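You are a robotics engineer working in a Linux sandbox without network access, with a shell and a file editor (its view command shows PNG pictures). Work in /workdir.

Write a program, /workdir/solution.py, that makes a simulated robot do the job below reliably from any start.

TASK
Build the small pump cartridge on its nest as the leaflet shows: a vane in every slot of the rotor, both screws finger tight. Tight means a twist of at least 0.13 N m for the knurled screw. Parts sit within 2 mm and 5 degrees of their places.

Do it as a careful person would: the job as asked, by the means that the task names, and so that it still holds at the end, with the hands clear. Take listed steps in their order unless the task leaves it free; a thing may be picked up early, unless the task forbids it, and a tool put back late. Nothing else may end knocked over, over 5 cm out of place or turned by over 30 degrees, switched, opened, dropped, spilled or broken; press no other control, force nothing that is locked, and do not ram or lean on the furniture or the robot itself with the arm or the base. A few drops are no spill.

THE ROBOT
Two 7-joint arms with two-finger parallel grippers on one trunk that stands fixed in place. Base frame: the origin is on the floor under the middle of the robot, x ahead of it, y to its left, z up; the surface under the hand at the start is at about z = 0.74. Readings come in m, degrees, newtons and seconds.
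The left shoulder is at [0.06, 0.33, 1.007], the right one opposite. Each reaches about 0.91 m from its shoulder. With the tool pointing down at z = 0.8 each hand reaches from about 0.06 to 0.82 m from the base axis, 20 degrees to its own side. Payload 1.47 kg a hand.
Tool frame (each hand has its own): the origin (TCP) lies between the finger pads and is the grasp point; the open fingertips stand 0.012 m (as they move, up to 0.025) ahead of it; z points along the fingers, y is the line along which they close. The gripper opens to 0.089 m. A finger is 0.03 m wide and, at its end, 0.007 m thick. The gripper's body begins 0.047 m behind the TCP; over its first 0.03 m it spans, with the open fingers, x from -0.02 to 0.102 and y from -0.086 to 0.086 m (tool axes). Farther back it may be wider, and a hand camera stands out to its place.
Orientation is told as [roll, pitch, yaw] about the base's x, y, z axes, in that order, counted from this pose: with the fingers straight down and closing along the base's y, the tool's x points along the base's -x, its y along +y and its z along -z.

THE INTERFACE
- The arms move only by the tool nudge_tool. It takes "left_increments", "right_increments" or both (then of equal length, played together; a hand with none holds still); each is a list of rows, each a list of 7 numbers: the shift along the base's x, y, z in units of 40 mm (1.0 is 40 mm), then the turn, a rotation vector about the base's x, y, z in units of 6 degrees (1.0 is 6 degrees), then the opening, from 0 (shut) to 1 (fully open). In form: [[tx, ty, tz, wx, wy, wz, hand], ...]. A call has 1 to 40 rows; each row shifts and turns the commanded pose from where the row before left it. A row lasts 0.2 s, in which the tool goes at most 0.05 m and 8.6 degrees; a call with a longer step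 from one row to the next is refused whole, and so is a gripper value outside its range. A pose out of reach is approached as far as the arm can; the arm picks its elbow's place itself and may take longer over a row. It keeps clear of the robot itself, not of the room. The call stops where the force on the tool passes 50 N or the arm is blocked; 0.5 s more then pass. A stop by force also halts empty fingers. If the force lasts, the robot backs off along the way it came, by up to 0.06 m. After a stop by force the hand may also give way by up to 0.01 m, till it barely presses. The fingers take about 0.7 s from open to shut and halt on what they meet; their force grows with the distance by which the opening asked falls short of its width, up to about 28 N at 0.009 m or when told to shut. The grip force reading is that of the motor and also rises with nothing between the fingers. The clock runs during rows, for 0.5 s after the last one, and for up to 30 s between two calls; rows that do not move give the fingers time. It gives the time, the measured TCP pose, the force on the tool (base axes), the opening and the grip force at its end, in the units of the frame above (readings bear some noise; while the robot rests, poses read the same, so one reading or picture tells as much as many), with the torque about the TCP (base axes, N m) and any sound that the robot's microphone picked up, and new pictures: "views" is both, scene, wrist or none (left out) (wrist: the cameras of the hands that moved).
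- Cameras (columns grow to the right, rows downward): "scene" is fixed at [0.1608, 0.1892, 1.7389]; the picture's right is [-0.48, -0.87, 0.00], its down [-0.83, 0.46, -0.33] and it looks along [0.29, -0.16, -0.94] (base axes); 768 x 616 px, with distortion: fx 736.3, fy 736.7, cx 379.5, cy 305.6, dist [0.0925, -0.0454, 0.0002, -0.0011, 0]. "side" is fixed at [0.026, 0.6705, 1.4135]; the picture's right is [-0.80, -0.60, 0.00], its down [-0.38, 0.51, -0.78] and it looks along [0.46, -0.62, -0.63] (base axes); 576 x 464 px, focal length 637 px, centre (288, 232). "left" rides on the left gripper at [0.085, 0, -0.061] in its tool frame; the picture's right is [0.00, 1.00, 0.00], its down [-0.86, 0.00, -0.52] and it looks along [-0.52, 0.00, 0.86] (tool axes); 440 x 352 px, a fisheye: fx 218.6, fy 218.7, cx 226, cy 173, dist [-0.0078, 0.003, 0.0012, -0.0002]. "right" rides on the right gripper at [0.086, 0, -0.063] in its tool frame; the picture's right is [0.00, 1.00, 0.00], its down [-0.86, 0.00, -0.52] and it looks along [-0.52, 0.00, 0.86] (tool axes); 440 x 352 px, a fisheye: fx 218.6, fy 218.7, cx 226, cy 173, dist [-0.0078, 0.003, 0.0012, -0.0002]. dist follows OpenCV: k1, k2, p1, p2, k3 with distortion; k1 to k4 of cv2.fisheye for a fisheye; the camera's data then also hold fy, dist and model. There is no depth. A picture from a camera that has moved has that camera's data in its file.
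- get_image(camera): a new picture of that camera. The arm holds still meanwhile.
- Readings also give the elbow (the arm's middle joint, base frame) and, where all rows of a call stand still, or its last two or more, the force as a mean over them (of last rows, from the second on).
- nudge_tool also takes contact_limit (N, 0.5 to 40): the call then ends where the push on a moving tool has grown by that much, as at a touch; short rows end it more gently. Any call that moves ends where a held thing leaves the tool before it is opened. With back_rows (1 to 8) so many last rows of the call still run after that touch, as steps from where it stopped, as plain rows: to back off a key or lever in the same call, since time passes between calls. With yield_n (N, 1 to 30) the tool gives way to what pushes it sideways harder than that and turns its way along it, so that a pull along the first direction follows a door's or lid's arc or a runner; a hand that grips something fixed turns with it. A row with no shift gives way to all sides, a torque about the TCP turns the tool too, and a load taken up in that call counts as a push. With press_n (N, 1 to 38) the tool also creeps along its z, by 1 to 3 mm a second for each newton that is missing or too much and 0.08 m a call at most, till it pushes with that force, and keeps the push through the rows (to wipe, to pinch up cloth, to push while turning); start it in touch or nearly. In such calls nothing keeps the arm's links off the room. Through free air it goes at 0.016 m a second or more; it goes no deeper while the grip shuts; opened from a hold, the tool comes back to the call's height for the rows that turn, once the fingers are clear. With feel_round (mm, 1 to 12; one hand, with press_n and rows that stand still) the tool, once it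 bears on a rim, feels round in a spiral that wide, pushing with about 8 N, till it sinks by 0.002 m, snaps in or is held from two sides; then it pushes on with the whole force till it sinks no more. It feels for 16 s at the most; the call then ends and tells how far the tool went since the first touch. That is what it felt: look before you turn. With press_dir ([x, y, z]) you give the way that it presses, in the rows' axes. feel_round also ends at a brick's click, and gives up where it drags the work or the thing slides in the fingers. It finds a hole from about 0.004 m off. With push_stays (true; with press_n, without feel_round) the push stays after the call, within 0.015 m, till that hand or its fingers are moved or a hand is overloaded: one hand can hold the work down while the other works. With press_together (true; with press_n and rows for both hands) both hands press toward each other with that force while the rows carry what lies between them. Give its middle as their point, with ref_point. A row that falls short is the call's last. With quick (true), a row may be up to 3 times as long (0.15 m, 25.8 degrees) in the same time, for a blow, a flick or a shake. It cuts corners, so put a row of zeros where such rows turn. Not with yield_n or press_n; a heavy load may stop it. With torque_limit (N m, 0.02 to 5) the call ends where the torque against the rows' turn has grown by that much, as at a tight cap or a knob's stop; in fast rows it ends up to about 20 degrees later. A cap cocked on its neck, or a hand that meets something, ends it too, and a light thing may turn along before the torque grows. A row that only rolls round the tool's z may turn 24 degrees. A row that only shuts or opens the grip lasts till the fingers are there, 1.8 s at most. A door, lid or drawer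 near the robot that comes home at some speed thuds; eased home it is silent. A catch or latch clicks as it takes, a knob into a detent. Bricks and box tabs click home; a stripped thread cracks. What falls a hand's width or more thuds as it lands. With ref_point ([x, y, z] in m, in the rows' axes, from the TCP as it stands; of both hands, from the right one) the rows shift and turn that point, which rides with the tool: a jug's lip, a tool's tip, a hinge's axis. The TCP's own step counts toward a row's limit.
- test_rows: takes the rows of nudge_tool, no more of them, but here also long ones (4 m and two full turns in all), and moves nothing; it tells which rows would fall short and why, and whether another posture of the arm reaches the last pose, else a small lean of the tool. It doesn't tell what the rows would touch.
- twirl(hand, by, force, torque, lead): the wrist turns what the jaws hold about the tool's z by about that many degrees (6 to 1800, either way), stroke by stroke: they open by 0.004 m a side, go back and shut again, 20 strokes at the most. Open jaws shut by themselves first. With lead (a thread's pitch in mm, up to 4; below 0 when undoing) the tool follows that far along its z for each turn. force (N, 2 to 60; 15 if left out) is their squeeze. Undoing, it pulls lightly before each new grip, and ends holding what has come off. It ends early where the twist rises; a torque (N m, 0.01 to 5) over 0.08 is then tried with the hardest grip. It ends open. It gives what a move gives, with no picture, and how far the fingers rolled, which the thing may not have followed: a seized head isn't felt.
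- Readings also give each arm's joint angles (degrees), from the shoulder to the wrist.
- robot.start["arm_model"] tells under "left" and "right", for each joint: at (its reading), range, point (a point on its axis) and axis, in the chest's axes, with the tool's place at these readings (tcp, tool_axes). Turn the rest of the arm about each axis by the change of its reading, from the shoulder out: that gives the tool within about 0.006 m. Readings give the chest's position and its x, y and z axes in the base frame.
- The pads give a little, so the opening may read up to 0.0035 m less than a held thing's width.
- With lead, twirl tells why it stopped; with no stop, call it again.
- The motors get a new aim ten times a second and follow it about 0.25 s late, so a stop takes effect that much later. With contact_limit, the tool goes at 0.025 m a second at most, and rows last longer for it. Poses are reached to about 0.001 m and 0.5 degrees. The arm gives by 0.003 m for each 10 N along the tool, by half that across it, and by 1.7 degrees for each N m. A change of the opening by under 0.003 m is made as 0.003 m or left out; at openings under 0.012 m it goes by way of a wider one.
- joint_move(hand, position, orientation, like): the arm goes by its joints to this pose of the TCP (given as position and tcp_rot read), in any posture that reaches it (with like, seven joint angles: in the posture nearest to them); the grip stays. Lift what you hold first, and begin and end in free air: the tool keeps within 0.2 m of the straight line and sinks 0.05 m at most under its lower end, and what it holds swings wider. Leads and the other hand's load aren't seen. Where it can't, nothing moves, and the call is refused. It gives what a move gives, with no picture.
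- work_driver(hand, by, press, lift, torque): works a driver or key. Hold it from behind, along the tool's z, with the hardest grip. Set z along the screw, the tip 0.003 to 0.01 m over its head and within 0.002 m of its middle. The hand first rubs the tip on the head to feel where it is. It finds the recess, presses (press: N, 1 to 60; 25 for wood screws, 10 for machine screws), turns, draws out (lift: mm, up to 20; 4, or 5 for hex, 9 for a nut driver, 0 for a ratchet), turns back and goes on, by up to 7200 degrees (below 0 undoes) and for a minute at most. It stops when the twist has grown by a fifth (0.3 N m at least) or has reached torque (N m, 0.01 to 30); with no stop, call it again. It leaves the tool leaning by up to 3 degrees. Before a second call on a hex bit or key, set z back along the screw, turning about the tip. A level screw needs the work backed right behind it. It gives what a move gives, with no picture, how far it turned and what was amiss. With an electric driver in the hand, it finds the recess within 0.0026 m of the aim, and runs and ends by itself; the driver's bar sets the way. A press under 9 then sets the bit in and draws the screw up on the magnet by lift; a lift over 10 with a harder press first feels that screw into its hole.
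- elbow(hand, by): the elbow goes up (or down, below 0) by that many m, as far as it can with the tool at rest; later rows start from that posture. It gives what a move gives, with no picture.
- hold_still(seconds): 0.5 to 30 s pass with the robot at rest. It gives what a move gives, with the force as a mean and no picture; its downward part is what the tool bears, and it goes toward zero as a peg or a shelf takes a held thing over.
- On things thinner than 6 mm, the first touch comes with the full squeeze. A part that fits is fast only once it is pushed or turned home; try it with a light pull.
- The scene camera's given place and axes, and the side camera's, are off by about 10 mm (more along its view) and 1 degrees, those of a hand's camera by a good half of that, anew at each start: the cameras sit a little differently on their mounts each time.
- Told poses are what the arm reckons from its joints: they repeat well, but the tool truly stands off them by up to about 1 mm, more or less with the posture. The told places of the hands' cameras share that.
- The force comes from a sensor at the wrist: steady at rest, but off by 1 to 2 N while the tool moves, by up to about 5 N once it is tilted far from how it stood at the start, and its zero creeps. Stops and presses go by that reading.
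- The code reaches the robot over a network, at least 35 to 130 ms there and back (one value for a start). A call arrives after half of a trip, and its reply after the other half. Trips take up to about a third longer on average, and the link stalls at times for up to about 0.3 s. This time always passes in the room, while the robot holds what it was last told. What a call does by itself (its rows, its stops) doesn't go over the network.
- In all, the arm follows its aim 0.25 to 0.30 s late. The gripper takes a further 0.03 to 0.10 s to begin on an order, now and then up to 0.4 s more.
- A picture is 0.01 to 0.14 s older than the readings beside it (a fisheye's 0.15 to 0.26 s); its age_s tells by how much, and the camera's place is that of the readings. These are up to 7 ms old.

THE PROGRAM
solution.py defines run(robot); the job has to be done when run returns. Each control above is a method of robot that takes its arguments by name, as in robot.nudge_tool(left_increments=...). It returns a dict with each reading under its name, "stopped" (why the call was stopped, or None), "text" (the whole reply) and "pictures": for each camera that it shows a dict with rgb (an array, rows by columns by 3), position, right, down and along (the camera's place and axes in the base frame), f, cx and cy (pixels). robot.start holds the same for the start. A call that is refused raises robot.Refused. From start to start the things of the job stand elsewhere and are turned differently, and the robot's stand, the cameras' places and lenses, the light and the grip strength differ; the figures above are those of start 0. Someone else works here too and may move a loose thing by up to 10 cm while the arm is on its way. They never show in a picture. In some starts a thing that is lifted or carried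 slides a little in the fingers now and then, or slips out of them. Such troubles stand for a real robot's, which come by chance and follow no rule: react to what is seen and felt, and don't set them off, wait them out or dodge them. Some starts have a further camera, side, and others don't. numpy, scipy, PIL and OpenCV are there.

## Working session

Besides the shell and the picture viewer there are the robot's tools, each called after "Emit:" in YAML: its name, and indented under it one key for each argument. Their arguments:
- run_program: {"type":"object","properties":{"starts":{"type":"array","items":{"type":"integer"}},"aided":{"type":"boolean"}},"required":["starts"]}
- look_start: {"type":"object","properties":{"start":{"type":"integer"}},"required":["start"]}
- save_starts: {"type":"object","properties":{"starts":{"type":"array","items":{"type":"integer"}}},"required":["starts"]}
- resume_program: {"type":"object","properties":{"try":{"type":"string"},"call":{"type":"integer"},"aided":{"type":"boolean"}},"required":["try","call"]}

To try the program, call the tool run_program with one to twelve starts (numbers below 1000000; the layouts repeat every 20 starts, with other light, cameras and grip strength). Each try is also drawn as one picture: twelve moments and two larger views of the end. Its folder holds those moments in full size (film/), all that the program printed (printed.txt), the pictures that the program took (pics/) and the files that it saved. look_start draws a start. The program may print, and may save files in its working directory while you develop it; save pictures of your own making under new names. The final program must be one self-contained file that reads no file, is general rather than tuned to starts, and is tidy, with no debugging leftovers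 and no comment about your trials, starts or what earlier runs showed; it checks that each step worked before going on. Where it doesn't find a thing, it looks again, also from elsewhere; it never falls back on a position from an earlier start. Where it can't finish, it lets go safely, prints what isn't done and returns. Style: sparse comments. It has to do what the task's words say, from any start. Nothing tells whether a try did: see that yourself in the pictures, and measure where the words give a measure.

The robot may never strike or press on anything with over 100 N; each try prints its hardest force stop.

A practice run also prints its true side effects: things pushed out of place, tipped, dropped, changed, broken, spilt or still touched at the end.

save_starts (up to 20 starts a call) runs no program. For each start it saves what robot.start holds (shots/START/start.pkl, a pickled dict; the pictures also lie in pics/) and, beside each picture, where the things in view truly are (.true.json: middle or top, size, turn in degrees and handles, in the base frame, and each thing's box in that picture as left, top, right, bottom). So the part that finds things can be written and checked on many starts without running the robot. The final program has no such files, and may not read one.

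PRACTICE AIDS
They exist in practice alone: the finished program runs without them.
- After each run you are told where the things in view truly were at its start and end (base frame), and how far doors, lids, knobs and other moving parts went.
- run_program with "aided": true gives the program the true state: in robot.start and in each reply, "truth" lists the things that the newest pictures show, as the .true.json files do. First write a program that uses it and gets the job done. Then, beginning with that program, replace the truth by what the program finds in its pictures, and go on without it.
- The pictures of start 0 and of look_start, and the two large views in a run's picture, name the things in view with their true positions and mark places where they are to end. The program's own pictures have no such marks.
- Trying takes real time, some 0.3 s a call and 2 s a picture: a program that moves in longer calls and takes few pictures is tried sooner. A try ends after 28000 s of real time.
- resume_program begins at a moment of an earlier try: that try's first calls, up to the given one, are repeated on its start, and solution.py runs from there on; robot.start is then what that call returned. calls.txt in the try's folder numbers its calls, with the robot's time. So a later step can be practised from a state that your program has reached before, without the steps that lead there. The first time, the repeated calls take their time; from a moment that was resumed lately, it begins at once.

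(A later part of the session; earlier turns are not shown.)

```bash
cd /workdir; ls; wc -l src/* dev/*; cat src/a_shapes.py
```

```text
dev
pics
runs
shots
solution.py
src
src_009
start0
v
   173 src/a_shapes.py
   184 src/b_vision.py
   183 src/c_arm.py
    94 src/d_things.py
   446 src/e_cell.py
    14 dev/a1.py
    12 dev/a2.py
    11 dev/a3.py
     5 dev/a4.py
    27 dev/a5.py
    45 dev/base.py
    10 dev/build.sh
    43 dev/cam.py
    17 dev/e1.py
    62 dev/harness.py
    11 dev/lib.py
    30 dev/logs.py
    18 dev/m1.py
    28 dev/m2.py
    27 dev/m3.py
    28 dev/m3b.py
    15 dev/m4.py
    20 dev/m5.py
    85 dev/meas.py
    17 dev/mont.py
    21 dev/q.pkl
    79 dev/q2.pkl
   390 dev/q3.pkl
   392 dev/q3b.pkl
    16 dev/sheet.py
    17 dev/slides.py
    11 dev/t1.py
    13 dev/t2.py
     7 dev/t3.py
    35 dev/t4.py
    15 dev/t5.py
    13 dev/tri.py
    16 dev/x1.py
    23 dev/x2.py
    31 dev/x3.py
     9 dev/x4.py
  2693 total
"""Builds the small pump cartridge on its nest. Lengths are in mm, angles in degrees."""
import itertools
import math

import cv2
import numpy as np
from scipy.optimize import least_squares
from scipy.spatial.transform import Rotation

TABLE = 740.0
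UP = np.array([0.0, 0.0, 1.0])


# ---------------------------------------------------------------- frames

def turn(vector):
    return Rotation.from_rotvec(np.asarray(vector, float), degrees=True).as_matrix()


def frame(position=(0, 0, 0), rotation=np.eye(3)):
    pose = np.eye(4)
    pose[:3, :3], pose[:3, 3] = rotation, position
    return pose


def flat(x=0.0, y=0.0, z=0.0, yaw=0.0):
    return frame((x, y, z), turn((0, 0, yaw)))


def twist(six):
    return frame(six[:3], turn(six[3:6]))


def untwist(pose):
    return np.r_[pose[:3, 3], Rotation.from_matrix(pose[:3, :3]).as_rotvec(degrees=True)]


def inverse(pose):
    return frame(-pose[:3, :3].T @ pose[:3, 3], pose[:3, :3].T)


def apply(pose, points):
    return np.asarray(points, float) @ pose[:3, :3].T + pose[:3, 3]


def shifted(pose, by):
    return frame(pose[:3, 3] + by, pose[:3, :3])


def bearing(vector):
    return math.degrees(math.atan2(vector[1], vector[0]))


def yaw_of(pose):
    return bearing(pose[:3, 0])


def lean_of(pose):
    return math.degrees(math.acos(np.clip(pose[2, 2], -1, 1)))


def polar(radius, angle):
    return np.array([radius * math.cos(math.radians(angle)), radius * math.sin(math.radians(angle)), 0.0])


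def wrap(angle, period=360.0):
    return (angle + period / 2) % period - period / 2


def apart(a, b):
    return float(np.hypot(*(a[:2, 3] - b[:2, 3])))


# ---------------------------------------------------------------- the parts, as edges (point, tangent)

def arc(radius, z, count, centre=(0, 0), span=(0, 360), minor=None):
    a = np.radians(span[0] + (span[1] - span[0]) * (np.arange(count) + 0.5) / count)
    minor = minor or radius
    along = np.stack([-radius * np.sin(a), minor * np.cos(a), 0 * a], 1)
    points = np.stack([centre[0] + radius * np.cos(a), centre[1] + minor * np.sin(a), z + 0 * a], 1)
    return np.hstack([points, along / np.linalg.norm(along, axis=1, keepdims=True)])


def line(a, b, count):
    a, b = np.array(a, float), np.array(b, float)
    steps = (np.arange(count)[:, None] + 0.5) / count
    return np.hstack([a + steps * (b - a), np.tile((b - a) / np.linalg.norm(b - a), (count, 1))])


def moved(pose, edges):
    return np.hstack([apply(pose, edges[:, :3]), edges[:, 3:] @ pose[:3, :3].T])


def around(count, *edges):
    return np.vstack([moved(flat(yaw=360 * k / count), np.vstack(edges)) for k in range(count)])


def rectangle(a, b, z, counts, corner):
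    return around(2, line((a - corner, b, z), (corner - a, b, z), counts[0]),
                  line((a, corner - b, z), (a, b - corner, z), counts[1]))


class Shape:
    """Top edges; skirts (the feet of walls, which face to their right); upright cylinders (x, y, radius, foot, top)
    whose flanks show; and such cylinders that hide what is behind them. Of a plain block only the outline counts."""

    def __init__(self, edges, period, skirts=(), flanks=(), solids=(), plain=False):
        self.edges, self.period, self.plain = np.vstack(edges), period, plain
        self.skirts = np.vstack([np.zeros((0, 6)), *skirts])
        self.flanks, self.solids = list(flanks), list(solids)
        self.radius = np.hypot(*self.edges[:, :2].T).max()

    def seen_from(self, eye):
        ray = eye - self.skirts[:, :3]
        facing = (np.cross(self.skirts[:, 3:], UP) * ray).sum(1) / np.linalg.norm(ray, axis=1)
        edges = [self.edges[facing < 0], self.skirts[facing > 0]] if self.plain else [self.edges, self.skirts[facing > 0.15]]
        for x, y, radius, foot, top in self.flanks:
            distance = max(np.hypot(eye[0] - x, eye[1] - y), radius + 1e-3)
            for sign in (-1, 1):
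                at = polar(radius, bearing(eye - (x, y, 0)) + sign * math.degrees(math.acos(radius / distance)))
                edges.append(line(at + (x, y, foot), at + (x, y, top), max(2, int((top - foot) / 2))))
        edges = np.vstack(edges)
        return edges[~hidden(edges[:, :3], eye, self.solids)]


def hidden(points, eye, solids):
    result = np.zeros(len(points), bool)
    ray = eye - points
    rise = np.where(np.abs(ray[:, 2]) < 1e-6, 1e-6, ray[:, 2])
    for x, y, radius, foot, top in solids:
        ends = np.sort([(foot - points[:, 2]) / rise, (top - 0.3 - points[:, 2]) / rise], axis=0)
        offset = points[:, :2] - (x, y)
        nearest = -(offset * ray[:, :2]).sum(1) / np.maximum((ray[:, :2] ** 2).sum(1), 1e-9)
        at = np.clip(nearest, np.maximum(ends[0], 0), ends[1])
        result |= (ends[1] > 0) & (np.hypot(*(offset + at[:, None] * ray[:, :2]).T) < radius - 0.2)
    return result


RIM, HOLE_CIRCLE = 41.5, 35.3
DOWEL_ANGLES, SCREW_ANGLES = (90, 270), (45, 225)


def holes(z, radius):
    return around(2, *[arc(radius, z, 12, polar(HOLE_CIRCLE, a)) for a in (45, 90)])


def notched_rim(z):
    return around(2, arc(RIM, z, 36, span=(21, 159)), line((29.5, 13.4, z), (38, 13.4, z), 4),
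                  line((28.1, -11, z), (28.1, 11, z), 8), line((38, -13.4, z), (29.5, -13.4, z), 4))


NEST = Shape([rectangle(69.7, 49.8, 8.1, (28, 20), 7), arc(43.7, 27.5, 70), arc(5.2, 63.4, 12),
              around(2, arc(23.2, 27.5, 10, span=(-42, 42)), line((11, 18.3, 27.5), (-11, 18.3, 27.5), 8))],
             180, flanks=[(0, 0, 43.7, 10, 26)], solids=[(0, 0, 43.7, 8, 27.5), (0, 0, 7.5, 27.5, 61)])
PLATE = Shape([notched_rim(21.1), holes(21.1, 3.4), arc(8.6, 21.1, 20)], 180)
RING = Shape([arc(RIM, 24, 80), moved(flat(yaw=135), arc(30.8, 24, 56, minor=27.7)), holes(24, 3.3)],
             180, [arc(RIM, 0.3, 70)], flanks=[(0, 0, RIM, 2, 22)])
ROTOR = Shape([arc(8.05, 24, 20),
               around(10, arc(26.4, 24, 4, span=(8, 28)), line((17, 2.35, 24), (25.5, 2.35, 24), 4),
                      line((25.5, -2.35, 24), (17, -2.35, 24), 4), line((15.25, -1, 24), (15.25, 1, 24), 2))], 36)
COVER = Shape([notched_rim(12.1), holes(12.1, 3.4), arc(8.07, 26.1, 20), arc(18.9, 26.1, 32)],
              180, solids=[(0, 0, 19.0, 12, 26.1)])

VANE = Shape([rectangle(5.2, 1.7, 23.8, (8, 3), 0.5)], 180)
DOWEL = Shape([arc(2.4, 53, 12)], 1, flanks=[(0, 0, 3, 20, 52)])
SCREW = Shape([arc(9.0, 70.7, 24)], 1, flanks=[(0, 0, 9.2, 54, 69), (0, 0, 5.75, 39, 52), (0, 0, 2.9, 19, 37)],
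              solids=[(0, 0, 9.0, 53, 70), (0, 0, 5.6, 38, 53)])

VANE_POCKETS = [flat(x, y, 5) for x in (-20, 20) for y in (-68, -34, 0, 34, 68)]
DOWEL_POCKETS = [flat(x, 0, 5) for x in (-60, -20)]
SCREW_POCKETS = [flat(x, 0, 5) for x in (20, 60)]
VANE_TRAY = Shape([rectangle(37.85, 87.8, 12.8, (20, 34), 4)], 180, [rectangle(37.85, 87.8, 1, (20, 34), 4)], plain=True)
PIN_TRAY = Shape([rectangle(77.85, 24.9, 22.4, (32, 16), 4)], 180, [rectangle(77.85, 24.9, 1, (32, 16), 4)], plain=True)
```

```bash
cd /workdir; cat src/b_vision.py src/c_arm.py
```

```text
# ---------------------------------------------------------------- pictures

class View:
    def __init__(self, picture, pose=None):
        u, _, vt = np.linalg.svd(np.column_stack([picture[k] for k in ("right", "down", "along")]))
        self.told = frame(1000 * np.asarray(picture["position"], float), u @ vt)
        self.pose = self.told if pose is None else pose
        self.focal = np.array([picture["f"], picture.get("fy", picture["f"])], float)
        self.centre = np.array([picture["cx"], picture["cy"]], float)
        self.lens = np.r_[np.asarray(picture.get("dist", []), float), np.zeros(5)]
        self.fisheye = picture.get("model") == "fisheye"
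        rgb = np.asarray(picture["rgb"], np.float32)
        self.rgb = rgb * (160 / max(np.percentile(rgb, 70), 20)).astype(np.float32)
        self.usable = np.zeros(rgb.shape[:2], np.uint8)
        self.usable[4:-4, 4:-4] = 1
        if self.fisheye:
            rows, columns = np.indices(rgb.shape[:2])
            self.usable[np.hypot(columns - self.centre[0], rows - self.centre[1]) > self.focal[0]] = 0

    def pixels(self, local):
        k = self.lens
        if self.fisheye:
            r = np.hypot(local[..., 0], local[..., 1]) + 1e-9
            t = np.arctan2(r, local[..., 2])
            t2 = t * t
            scale = t * (1 + t2 * (k[0] + t2 * (k[1] + t2 * (k[2] + t2 * k[3])))) / r
            return local[..., :2] * scale[..., None] * self.focal + self.centre
        x, y = (np.clip(local[..., i] / np.maximum(local[..., 2], 1), -1, 1) for i in (0, 1))
        r2 = x * x + y * y
        scale = 1 + r2 * (k[0] + r2 * (k[1] + r2 * k[4]))
        return self.centre + self.focal * np.stack([x * scale + 2 * k[2] * x * y + k[3] * (r2 + 2 * x * x),
                                                    y * scale + k[2] * (r2 + 2 * y * y) + 2 * k[3] * x * y], -1)

    def project(self, points):
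        return self.pixels(apply(inverse(self.pose), points))

    def shows(self, pixels):
        limit = np.array(self.usable.shape[::-1]) - 1
        index = np.clip(np.round(pixels), 0, limit).astype(int)
        return self.usable[index[..., 1], index[..., 0]] > 0

    def sample(self, pixels, method=cv2.INTER_LINEAR):
        pixels = pixels.astype(np.float32)
        return cv2.remap(self.rgb, pixels[..., 0], pixels[..., 1], method, borderMode=cv2.BORDER_REPLICATE)

    def mask(self, points, margin=2):
        hull = cv2.convexHull(np.round(self.project(points)).astype(np.int32))
        cv2.fillConvexPoly(self.usable, hull, 0)
        cv2.polylines(self.usable, [hull], True, 0, 2 * margin + 1)

    def plan(self, centre, z, half, step):
        """The picture laid on a level plane: columns run along x, rows along y."""
        x, y = np.meshgrid(*[centre[i] + step * np.arange(-half[i], half[i] + 1) for i in (0, 1)])
        pixels = self.project(np.stack([x, y, z + 0 * x], -1))
        return self.sample(pixels), self.shows(pixels)


def edge_field(picture, valid, soft=4.0):
    """Edge directions as doubled angles, so that it does not matter which side is the brighter."""
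    picture = cv2.GaussianBlur(picture, (0, 0), 0.8)
    gx, gy = (cv2.Sobel(picture, cv2.CV_32F, *order) / 8 for order in ((1, 0), (0, 1)))
    field = np.dstack([(gx * gx - gy * gy).mean(2), 2 * (gx * gy).mean(2)])
    return field * (valid / (np.linalg.norm(field, axis=2) + soft * soft))[..., None].astype(np.float32)


def stamp(edges, half, step):
    kernel = np.zeros((2 * half + 1, 2 * half + 1, 2), np.float32)
    angle = 2 * np.arctan2(edges[:, 4], edges[:, 3])
    value = -np.stack([np.cos(angle), np.sin(angle)], 1)
    at = edges[:, :2] / step + half
    low = np.floor(at).astype(int)
    for corner in itertools.product((0, 1), repeat=2):
        share = np.abs(1 - np.array(corner) - (at - low)).prod(1, keepdims=True)
        np.add.at(kernel, (low[:, 1] + corner[1], low[:, 0] + corner[0]), value * share)
    return kernel


def peaks(best, best_yaw, centre, step, z, gap, count):
    found = []
    for _ in range(count):
        row, column = np.unravel_index(best.argmax(), best.shape)
        x, y = np.array(centre[:2]) + step * (np.array([column, row]) - np.array(best.shape[::-1]) // 2)
        found.append((float(best[row, column]), flat(x, y, z, best_yaw[row, column])))
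        cv2.circle(best, (int(column), int(row)), int(gap / step), -1.0, -1)
    return found


def search(view, shape, centre, reach, step, z=TABLE, yaws=None, count=1):
    """The best level poses of a shape within reach of a centre, each with its score."""
    half = int(shape.radius / step) + 2
    window = np.ceil(np.broadcast_to(reach, 2) / step).astype(int)
    if yaws is None:
        yaws = np.linspace(0, shape.period, int(math.radians(shape.period) * shape.radius / step / 2) + 1, False)
    layers = [(edge_field(*view.plan(centre, z + height, window + half, step)),
               shape.edges[np.abs(shape.edges[:, 2] - height) < 1e-6])
              for height in np.unique(shape.edges[:, 2].round(6))]
    scores = np.array([sum(cv2.matchTemplate(field, stamp(moved(flat(yaw=yaw), edges), half, step), cv2.TM_CCORR)
                           for field, edges in layers) for yaw in yaws]) / len(shape.edges)
    return peaks(scores.max(0), np.asarray(yaws)[scores.argmax(0)], centre, step, z, 0.6 * shape.radius, count)


def search_blue(view, sides, height, centre, reach, step=2.5, count=2):
    """The best poses of a blue block that stands free on the bench."""
    margin = 10.0
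    half = int((np.hypot(*sides) + 1.5 * margin) / step) + 1
    window = np.ceil(np.broadcast_to(reach, 2) / step).astype(int)
    picture, valid = view.plan(centre, TABLE + 0.7 * height, window + half, step)
    blueness = (picture[..., 2] - picture[..., 0]) / (picture[..., 2] + picture[..., 0] + 20)
    blue = (np.clip((blueness - np.median(blueness[valid]) - 0.08) / 0.1, 0, 1) * valid).astype(np.float32)
    x, y = step * (np.indices((2 * half + 1,) * 2)[::-1] - half)
    yaws, scores = np.arange(0, 180, 3.0), []
    for yaw in yaws:
        c, s = polar(1, yaw)[:2]
        outside = np.maximum(np.abs(c * x + s * y) - sides[0], np.abs(c * y - s * x) - sides[1])
        inner, border = outside < 0, (outside > 2) & (outside < margin)
        kernel = inner / inner.sum() - border / border.sum()
        scores.append(cv2.matchTemplate(blue, kernel.astype(np.float32), cv2.TM_CCORR))
    scores = np.array(scores)
    return peaks(scores.max(0), yaws[scores.argmax(0)], centre, step, TABLE, 60, count)


def trace(view, edges, radius):
    """For edges in the camera's frame: the nearest edge in the picture, its normal and a weight."""
    at = view.pixels(edges[:, :3])
    along = view.pixels(edges[:, :3] + 0.05 * edges[:, 3:]) - at
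    along /= np.linalg.norm(along, axis=1, keepdims=True) + 1e-12
    normal = np.stack([along[:, 1], -along[:, 0]], 1)
    steps = np.arange(-radius - 1, radius + 1.01, 0.25)
    across = at[:, None] + steps[None, :, None] * normal[:, None]
    profile = sum(view.sample(across + k * along[:, None], cv2.INTER_CUBIC) for k in (-0.8, 0, 0.8)) / 3
    slope = np.sqrt(((profile[:, 4:] - profile[:, :-4]) ** 2).mean(2))
    steps = steps[2:-2]
    crest = np.zeros(slope.shape, bool)
    crest[:, 1:-1] = (slope[:, 1:-1] >= slope[:, 2:]) & (slope[:, 1:-1] >= slope[:, :-2])
    merit = crest * np.sqrt(slope) * np.exp(-0.5 * (steps / (0.9 * radius)) ** 2)
    rows, best = np.arange(len(at)), np.clip(merit.argmax(1), 1, len(steps) - 2)
    before, peak, after = (slope[rows, best + k] for k in (-1, 0, 1))
    offset = steps[best] + 0.25 * np.clip(0.5 * (before - after) / (before - 2 * peak + after - 1e-9), -1, 1)
    weight = crest[rows, best] * np.clip((peak - 3) / 12, 0, 1)
    return at + offset[:, None] * normal, normal, weight


def refine(sights, spread, radii, start=None):
    """Fits parameters (zero expected, within spread) so that shapes meet the edges in pictures.

    A sight is (view, shape, function from the parameters to the shape's pose in the camera's frame).
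    Returns the parameters and the share of the visible edges that were met."""
    spread = np.asarray(spread, float)
    x = np.zeros(len(spread)) if start is None else np.array(start, float)
    share = 0.0
    for radius in radii:
        jacobians, misses, weights = [], [], []
        for view, shape, locate in sights:
            pose = locate(x)
            edges = shape.seen_from(inverse(pose)[:3, 3])
            edges = edges[view.shows(view.pixels(apply(pose, edges[:, :3])))]
            if len(edges) < 3:
                continue
            target, normal, weight = trace(view, moved(pose, edges), radius)
            miss = [((view.pixels(apply(p, edges[:, :3])) - target) * normal).sum(1)
                    for p in [pose] + [locate(x + 1e-3 * unit) for unit in np.eye(len(x))]]
            jacobians.append((np.array(miss[1:]) - miss[0]).T / 1e-3)
            misses.append(miss[0])
            weights.append(weight)
        if not misses:
            return x, 0.0
        jacobian, miss, weight = np.vstack(jacobians), np.concatenate(misses), np.concatenate(weights)
        change = np.zeros(len(x))
        for _ in range(6):
            trust = weight / (1 + ((miss + jacobian @ change) / (0.3 * radius)) ** 2)
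            change = -np.linalg.solve(jacobian.T @ (jacobian * trust[:, None]) + np.diag(spread ** -2.0),
                                      jacobian.T @ (trust * miss) + x / spread ** 2)
        x = x + change
        share = float(np.mean((np.abs(miss + jacobian @ change) < 0.7) & (weight > 0.15)))
    return x, share


def fit(view, shape, guess, spread, radii=(4, 3, 2, 1.5, 1.5)):
    """The pose of one shape near a guess; spread is (x, y, z, roll, pitch, yaw) in the shape's frame."""
    local = inverse(view.pose) @ guess
    x, share = refine([(view, shape, lambda x: local @ twist(x))], spread, radii)
    return guess @ twist(x), share


# ---------------------------------------------------------------- the arms
# A hand's frame has its origin at the TCP, z up the fingers, y along the closing line, the camera at -x.

OPEN = 88.8
REACH = 648.5


class Trouble(Exception):
    pass


class Slipped(Trouble):
    pass


def fingertip(width):
    """How far the fingertips stand below the TCP."""
    return float(np.interp(width, (0, 9, 22, 44, 66, 78, 89), (24.3, 24.8, 24.8, 23.3, 19.5, 16.2, 12.0)))


def block(x, y, z, counts=(2, 2, 2)):
    return np.array(list(itertools.product(*[np.linspace(*span, n) for span, n in zip((x, y, z), counts)])))


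def hand_boxes(width, tip=None):
    tip, half = -(tip or fingertip(width)), width / 2
    return [((-x, x), (s * half, s * (half + y)), z) for s in (-1, 1)
            for x, y, z in ((15, 7, (tip, tip + 20)), (16, 13, (tip + 17, tip + 45)), (18, 43, (tip + 38, 50)))]


def hand_points(width, opening):
    """The underside of a hand that shuts from an opening to a width."""
    boxes = hand_boxes(width)[::3] + hand_boxes(opening) + [((-106, -60), (-22, 22), (44, 0)), ((-60, 40), (-48, 48), (47, 0))]
    points = []
    for x, y, z in boxes:
        step = 3 if z[0] < 0 else 7
        points.append(block(x, y, z, [int(abs(b - a) / step) + 2 for a, b in (x, y)] + [1]))
    return np.vstack(points)


def split(pose):
    """A rotation as a lean (rotation vector) after a yaw."""
    axis = np.cross(UP, pose[:3, 2])
    lean = axis / (np.linalg.norm(axis) + 1e-12) * lean_of(pose)
    return lean, yaw_of(turn(-lean) @ pose[:3, :3])


class Arm:
    def __init__(self, robot, side):
        self.robot, self.side = robot, side
        self.sign = 1 if side == "left" else -1
        chest = 1000 * np.array(robot.start["chest position"])
        self.shoulder = chest + 1000 * np.array(robot.start["arm_model"][side]["point"][0])
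        self.read(robot.start)
        self.mount = inverse(self.pose) @ View(robot.start["pictures"][side]).told
        self.opening = min(self.width, OPEN)
        self.aim, self.readings = self.pose, 1
        self.load, self.grasped, self.nest = None, 0.0, None

    def read(self, reply):
        def value(name):
            return np.array(reply[f"{self.side}_{name}"], float)
        self.pose = frame(1000 * value("position"), Rotation.from_euler("xyz", value("tcp_rot"), degrees=True).as_matrix())
        self.force, self.torque = value("wrist_force"), value("wrist_torque")
        self.width, self.roll = 1000 * float(value("gripper_width")), value("joint angles")[6]
        self.reply = reply
        return reply

    def heading(self, pose):
        return bearing(pose[:3, 3] - self.shoulder)

    def winding(self, pose):
        """The turn of the last joint from its stop, 0 to 360."""
        return (self.sign * (split(pose)[1] - self.heading(pose))) % 360

    def slack(self, pose):
        """How much farther the arm could stretch at this pose."""
        offset = apply(pose, (0, 0, 247)) - self.shoulder
        along = offset @ pose[:3, 2]
        return REACH - math.hypot(along, np.linalg.norm(offset - along * pose[:3, 2]) - 76)

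    def reaches(self, pose, slack=12):
        return self.slack(pose) > slack and 20 < self.winding(pose) < 335

    def rows_to(self, goals, speed, spin=8.2):
        rows, pose = [], self.aim
        wound = self.roll + 180 + wrap(self.winding(pose) - self.roll - 180)
        for goal in goals:
            (lean, yaw), (goal_lean, goal_yaw) = split(pose), split(goal)
            swing = self.sign * (self.winding(goal) - wound) + self.heading(goal) - self.heading(pose)
            if abs(wrap(goal_yaw - yaw)) < 10 and abs(swing) > 180 and abs(wrap(wound)) < 15:
                swing = wrap(goal_yaw - yaw)
            wound += self.sign * (swing - self.heading(goal) + self.heading(pose))
            shift = goal[:3, 3] - pose[:3, 3]
            length = max(np.linalg.norm(shift) / speed, math.hypot(swing, np.linalg.norm(goal_lean - lean)) / spin)
            sizes = np.ones(max(1, math.ceil(length)))
            if length > 1:
                sizes = np.r_[0.5, np.ones(math.ceil(length) - 1), 0.5]
            start, previous = pose[:3, 3], pose
            for part in np.cumsum(sizes) / sizes.sum():
                pose = frame(start + part * shift, turn(lean + part * (goal_lean - lean)) @ turn((0, 0, yaw + part * swing)))
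                spun = Rotation.from_matrix(pose[:3, :3] @ previous[:3, :3].T).as_rotvec(degrees=True)
                rows.append([*(pose[:3, 3] - previous[:3, 3]) / 40, *spun / 6, self.opening / OPEN])
                previous = pose
        return rows

    def still(self, count):
        return [[0, 0, 0, 0, 0, 0, self.opening / OPEN]] * count

    def send(self, rows, **options):
        """Plays rows and keeps track of the commanded pose, round which the joints' steps scatter the true one."""
        for first in range(0, len(rows), 40):
            part = np.array(rows[first:first + 40], float)
            self.read(self.robot.nudge_tool(**{f"{self.side}_increments": part.tolist()}, **options))
            stopped, path = self.reply["stopped"], [self.aim]
            for row in np.repeat(part / 10, 10, axis=0):
                path.append(frame(path[-1][:3, 3] + 40 * row[:3], turn(6 * row[3:6]) @ path[-1][:3, :3]))
            self.aim = min(path, key=lambda pose: sum(self.miss(pose))) if stopped else path[-1]
            distance, angle = self.miss(self.aim)
            if distance > 2.5 and "contact_limit" not in options or angle > 1.5 or "press_n" in options \
                    or "measured" in (stopped or ""):
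                self.aim, self.readings = self.pose, 1
            elif np.abs(part[:, :6]).sum() > 0.05 and not options:
                self.readings = min(self.readings + 1, 5)
                self.aim = self.aim @ twist(untwist(inverse(self.aim) @ self.pose) / self.readings)
            if self.load and ("left the tool" in (stopped or "") or self.width < 0.6 * self.grasped):
                raise Slipped(f"the {self.load.name} slipped out of the fingers")
            if stopped:
                return stopped

    def go(self, *goals, speed=40, rest=0, **options):
        return self.send(self.rows_to(goals, speed) + self.still(rest), **options)

    def miss(self, goal):
        error = untwist(inverse(self.pose) @ goal)
        return np.linalg.norm(error[:3]), np.linalg.norm(error[3:])

    def settle(self, goal, tolerance=0.35):
        """Tries aims close to the goal until the hand stands over it."""
        nudge = np.zeros(3)
        for attempt in range(6):
            error = (goal[:3, 3] - self.pose[:3, 3]) * (1, 1, 0)
            if np.linalg.norm(error) < tolerance + 0.04 * attempt:
                break
            nudge = 0.6 * (nudge + error)
            self.go(shifted(goal, nudge + UP * 0.4 * (attempt % 3)), speed=10, rest=1)

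    def rise(self, by, speed=8, rest=1):
        self.go(shifted(self.aim, UP * by), speed=speed, rest=rest)

    def push(self, goal, speed=2, limit=6):
        """Goes down to a goal, giving way sideways, until it is there or gets no farther."""
        rest, stalls = self.force, 0
        while stalls < 2:
            height = self.pose[2, 3]
            if not self.go(goal, speed=speed, contact_limit=limit):
                return True
            log("   push", (self.pose[:3, 3] - goal[:3, 3]), self.force - rest, self.torque)
            goal = shifted(goal, 0.12 * (self.force - rest) * (1, 1, 0))
            stalls = stalls + 1 if height - self.pose[2, 3] < 0.6 else 0
            if self.pose[2, 3] - goal[2, 3] < 2.5:
                break
        return False

    def lower(self, height, speed=2, limit=6):
        return self.push(shifted(self.aim, UP * (height - self.aim[2, 3])), speed, limit)

    def feel(self, width):
        self.send(self.still(3), press_n=8, feel_round=width, press_dir=[0, 0, -1])

    def grip(self, opening, rest=1):
        self.opening = float(np.clip(opening, 0, OPEN))
        self.send(self.still(1 + rest))

    def look(self):
        view = View(self.robot.get_image(camera=self.side)["pictures"][self.side], self.pose @ self.mount)
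        view.hand = self.pose
        for box in hand_boxes(self.width):
            view.mask(apply(self.pose, block(*box)), 1)
        view.mask(apply(self.pose, block((-40, 40), (-50, 50), (46, 55), (2, 5, 2))))
        return view
```

```bash
cd /workdir; cat src/d_things.py; cat dev/build.sh dev/harness.py dev/x4.py dev/x3.py
```

```text
# ---------------------------------------------------------------- the things on the bench

class Kind:
    """bodies are upright rounded boxes (half x, half y, radius, top). A part is gripped across width, at one of
    the closing directions and offsets along the pads, with the fingertips at height tip."""

    def __init__(self, name, shape, bodies, width=0, opening=0, tip=0, closings=(), offsets=(0,)):
        self.name, self.shape, self.bodies = name, shape, bodies
        self.width, self.opening, self.tip, self.closings, self.offsets = width, opening, tip, closings, offsets
        self.height = max(body[3] for body in bodies)


ANY = range(0, 180, 10)
KINDS = {kind.name: kind for kind in (
    Kind("nest", NEST, [(63, 43, 7, 13), (0, 0, 43.7, 27.5), (0, 0, 7.5, 63.4)]),
    Kind("vane tray", VANE_TRAY, [(38, 88, 0, 12.8)]),
    Kind("pin tray", PIN_TRAY, [(78, 25, 0, 22.6)]),
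    Kind("plate", PLATE, [(0, 0, RIM, 21.1)], 83, OPEN, 11.5, range(30, 151, 10)),
    Kind("dowel", DOWEL, [(0, 0, 3, 53)], 6, 18, 26, ANY),
    Kind("ring", RING, [(0, 0, RIM, 24)], 83, OPEN, 3, ANY),
    Kind("rotor", ROTOR, [(0, 0, 26.5, 24)], 53, 65, 11, range(0, 180, 36)),
    Kind("vane", VANE, [(5.5, 2, 0, 24)], 4, 14, 10.5, (90,), (-9.5, 0, 9.5)),
    Kind("cover", COVER, [(0, 0, RIM, 12.1), (0, 0, 18.9, 26.1)], 37.8, 50, 14.1, ANY),
    Kind("screw", SCREW, [(0, 0, 9.3, 70.7)], 18.5, 30, 54, ANY))}
PLATE_TOP, RING_TOP = 40.0, 64.0
VANE_CIRCLE, SLOT_ROOT, RING_BORE = 21.3, 15.25, (30.8, 27.7)


class Thing:
    def __init__(self, name, local=np.eye(4), parent=None):
        self.kind, self.name, self.local, self.parent = KINDS[name], name, local, parent

    @property
    def pose(self):
        return self.local if self.parent is None else self.parent.pose @ self.local

    def put(self, pose, parent=None):
        self.local, self.parent = pose if parent is None else inverse(parent.pose) @ pose, parent

    def posts(self):
        pose = self.pose
        return [(*pose[:2, 3], math.radians(yaw_of(pose)), x, y, radius, pose[2, 3] + top)
                for x, y, radius, top in self.kind.bodies]

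    def underside(self):
        radius = sum(self.kind.bodies[0][:3])
        return np.vstack([arc(share * radius, 0, 16)[:, :3] for share in (0.3, 0.65, 1)])


class Seat:
    """A place for a part, in the frame of its host. The part meets the host at entry over that place,
    and the fingertips have to stay above floor."""

    def __init__(self, host, local, entry, floor=TABLE):
        self.host, self.local, self.entry, self.floor = host, local, entry, floor

    @property
    def pose(self):
        return self.local if self.host is None else self.host.pose @ self.local


def gaps(points, posts):
    """For every point and post: how far the point is beside the post, and how far above it."""
    dx, dy = (points[:, None, i] - posts[:, i] for i in (0, 1))
    c, s = np.cos(posts[:, 2]), np.sin(posts[:, 2])
    u, v = np.abs(c * dx + s * dy) - posts[:, 3], np.abs(c * dy - s * dx) - posts[:, 4]
    return np.hypot(np.maximum(u, 0), np.maximum(v, 0)) - posts[:, 5], points[:, None, 2] - posts[:, 6]


def clearance(points, posts):
    """The least gap; heights count threefold, since they are better known."""
    near = np.hypot(*(posts[:, :2] - points[:, :2].mean(0)).T) < 130 + posts[:, 3:6].sum(1)
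    beside, above = gaps(points, posts[near & (posts[:, 6] > points[:, 2].min() - 5)])
    return min(np.maximum(beside, 3 * above).min(initial=20), 3 * (points[:, 2].min() - TABLE))


def grasp_pose(kind, yaw, offset, tilt):
    lift = 8 * math.sin(math.radians(abs(tilt)))
    return (flat(0, 0, kind.tip + lift, yaw) @ frame((offset, 0, 0), turn((0, tilt, 0)))
            @ flat(z=fingertip(kind.width)))


def lowest_finger(hand, width):
    return apply(hand, [(x, 0, -fingertip(width)) for x in (-15, 15)])[:, 2].min()


def centred(part, local):
    """A part's pose in the hand after the fingers have brought it to their middle."""
    lean, yaw = split(local)
    if part.name == "vane":
        yaw -= wrap(yaw, 180)
    return frame(local[:3, 3] * (1, 0, 1), turn(lean * (0, 1, 0)) @ turn((0, 0, yaw)))
#!/bin/bash
# usage: build.sh testfile [run call]   (dev build with logging; with run and call, embeds that state for resume_program)
cd /workdir; cat src/[a-y]_*.py $1 dev/harness.py > solution.py
if [ -n "$2" ]; then python3 - "$2" "$3" >> solution.py <<'P'
import sys,pickle,zlib,base64
s=pickle.load(open(f'/workdir/runs/{sys.argv[1]}/states.pkl','rb')); c=int(sys.argv[2])
print('CALL0 =',c); print('STATE =',base64.b64encode(zlib.compress(s[c])))
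P
fi
python3 -c "import ast;ast.parse(open('/workdir/solution.py').read())"


# ==== dev harness
import pickle as _pk, traceback as _tb, time as _tm, base64 as _b64, zlib as _zl
class _Log:
    def __init__(s, r):
        s._r = r; s.start = r.start; s.Refused = r.Refused; s.log = [('start', {}, s._pack(r.start))]; s.last = r.start; s.states = {}
    def _pack(s, rep):
        out = dict(rep)
        out['pictures'] = {c: {**p, 'rgb': cv2.imencode('.png', np.asarray(p['rgb']))[1].tobytes()} for c, p in (rep.get('pictures') or {}).items()}
        return out
    def __getattr__(s, name):
        f = getattr(s._r, name)
        def call(**kw):
            rep = f(**kw)
            s.last = rep
            s.log.append((name, kw, s._pack(rep)))
            if rep.get('stopped') and 'as was asked' not in rep['stopped'] and 'sank' not in rep['stopped']: log('   STOP', rep['stopped'])
            return rep
        return call
def told_truth(r, pose):
    ts = [t for t in (r.last.get('truth') or []) if np.hypot(*(1000 * np.array(t['centre'][:2]) - pose[:2, 3])) < 8]
    return [(t['name'].split()[-1], t['centre'], t['yaw'], t['tilt']) for t in ts]
class _P(_pk.Pickler):
    def persistent_id(s, o):
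        if isinstance(o, _Log): return 'robot'
        if isinstance(o, Kind): return 'kind:' + o.name
        if isinstance(o, type) and o.__name__ in ('Cell', 'Arm', 'Thing', 'Seat'): return 'class:' + o.__name__
        if isinstance(o, dict) and 'text' in o: return 'reply'
    def reducer_override(s, o):
        if type(o).__name__ in ('Cell', 'Arm', 'Thing', 'Seat'): return object.__new__, (type(o),), o.__dict__
        return NotImplemented
def snapshot(cell):
    import io; f = io.BytesIO(); _P(f).dump(cell); return f.getvalue()
def restore(robot, blob):
    import io
    class U(_pk.Unpickler):
        def persistent_load(s, i):
            return robot if i == 'robot' else robot.start if i == 'reply' else KINDS[i[5:]] if i.startswith('kind:') else globals()[i[6:]]
    return U(io.BytesIO(blob)).load()
def resumed(robot):
    return restore(robot, _zl.decompress(_b64.b64decode(STATE)))
_lines = []; _robot = None
def log(*a):
    import io; f = io.StringIO(); print(f'{(len(_robot.log) - 1 + globals().get("CALL0", 0)) if _robot else 0:4d}', *a, file=f); _lines.append(f.getvalue())
def _checkpoint(name):
    f = getattr(Cell, name)
    def g(self, *a, **k):
        _robot.states[len(_robot.log) - 1 + globals().get("CALL0", 0)] = snapshot(self); log('#', name, *[getattr(x, 'name', '') for x in a], 't', _robot.last.get('time'))
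        return f(self, *a, **k)
    setattr(Cell, name, g)
for _n in ('fit_part', 'find_dropped', 'tighten'):
    if hasattr(Cell, _n): _checkpoint(_n)
_run = run
def run(robot):
    global _robot
    r = _robot = _Log(robot); t0 = _tm.time(); np.set_printoptions(suppress=True, linewidth=200, precision=2)
    try: _run(r)
    except Exception: log(_tb.format_exc()); print(_tb.format_exc()[-600:])
    finally:
        _pk.dump(r.log, open('log.pkl', 'wb')); _pk.dump(r.states, open('states.pkl', 'wb')); open('log.txt', 'w').write(''.join(_lines))
        print(''.join(l[:110].rstrip() + '\n' for l in _lines if 'TROUBLE' in l or 'STOP' in l and 'twist' not in l)[-700:], 'real', round(_tm.time() - t0), 'cpu', round(_tm.process_time()))

def run(robot):
    c = Cell(robot)
    for a in c.arms: c.park(a)
    c.survey()
    for a in c.arms[::-1]: c.calibrate(a)
    for p in [c.plate, *c.dowels, c.ring, c.rotor, *c.vanes, c.cover, *c.screws]:
        c.build(p)
    _robot.states[len(_robot.log) - 1] = snapshot(c); log('# end')

def run(robot):
    c = Cell(robot)
    for a in c.arms: c.park(a)
    c.survey()
    if c.pin_tray.pose[1, 0] > 0: c.pin_tray.put(c.pin_tray.pose @ flat(yaw=180))
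    c.use(c.arms[1])
    c.use(c.arms[0])
    for p in [c.plate, *c.dowels, c.ring, c.rotor, *c.vanes, c.cover, *c.screws]:
        for attempt in range(3 if p in c.large else 1):
            before = p.pose
            try:
                c.fit_part(p); break
            except Trouble as e:
                print('TROUBLE', p.name, e); a = c.active
                a.read(robot.hold_still(seconds=2)); a.look()
                print([t for t in a.reply['truth'] if t['tilt'] > 3])
                p.put(flat(*a.pose[:2, 3], TABLE) if p in c.large else flat(0, 0, 0))
                a.go(shifted(a.aim, UP * 30))
                if p in c.large: c.inspect(p)
        if p.name == 'screw' and p.parent is c.nest:
            a = max(c.arms, key=lambda a: min(a.slack(shifted(p.pose, UP * 80)), 30) + (a is c.active)); c.use(a)
            g = flat(*p.pose[:2, 3], p.pose[2, 3] + 59 + 24.8, a.heading(p.pose) + a.sign * 180)
            c.travel(a, shifted(g, UP * 30), opening=30); a.look()
            a.go(g, speed=3, contact_limit=4)
            for k in range(3):
                a.read(robot.twirl(hand=a.side, by=1080, force=15, torque=0.2, lead=1.0)); print(a.pose[:3, 3], a.width, a.reply['stopped'], a.reply['text'].split('chest axes')[1][50:]); a.aim = a.pose
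                a.look()
            a.opening = a.width
            a.go(shifted(a.aim, UP * 40)); a.look()
    print('\n' * 3000)
```

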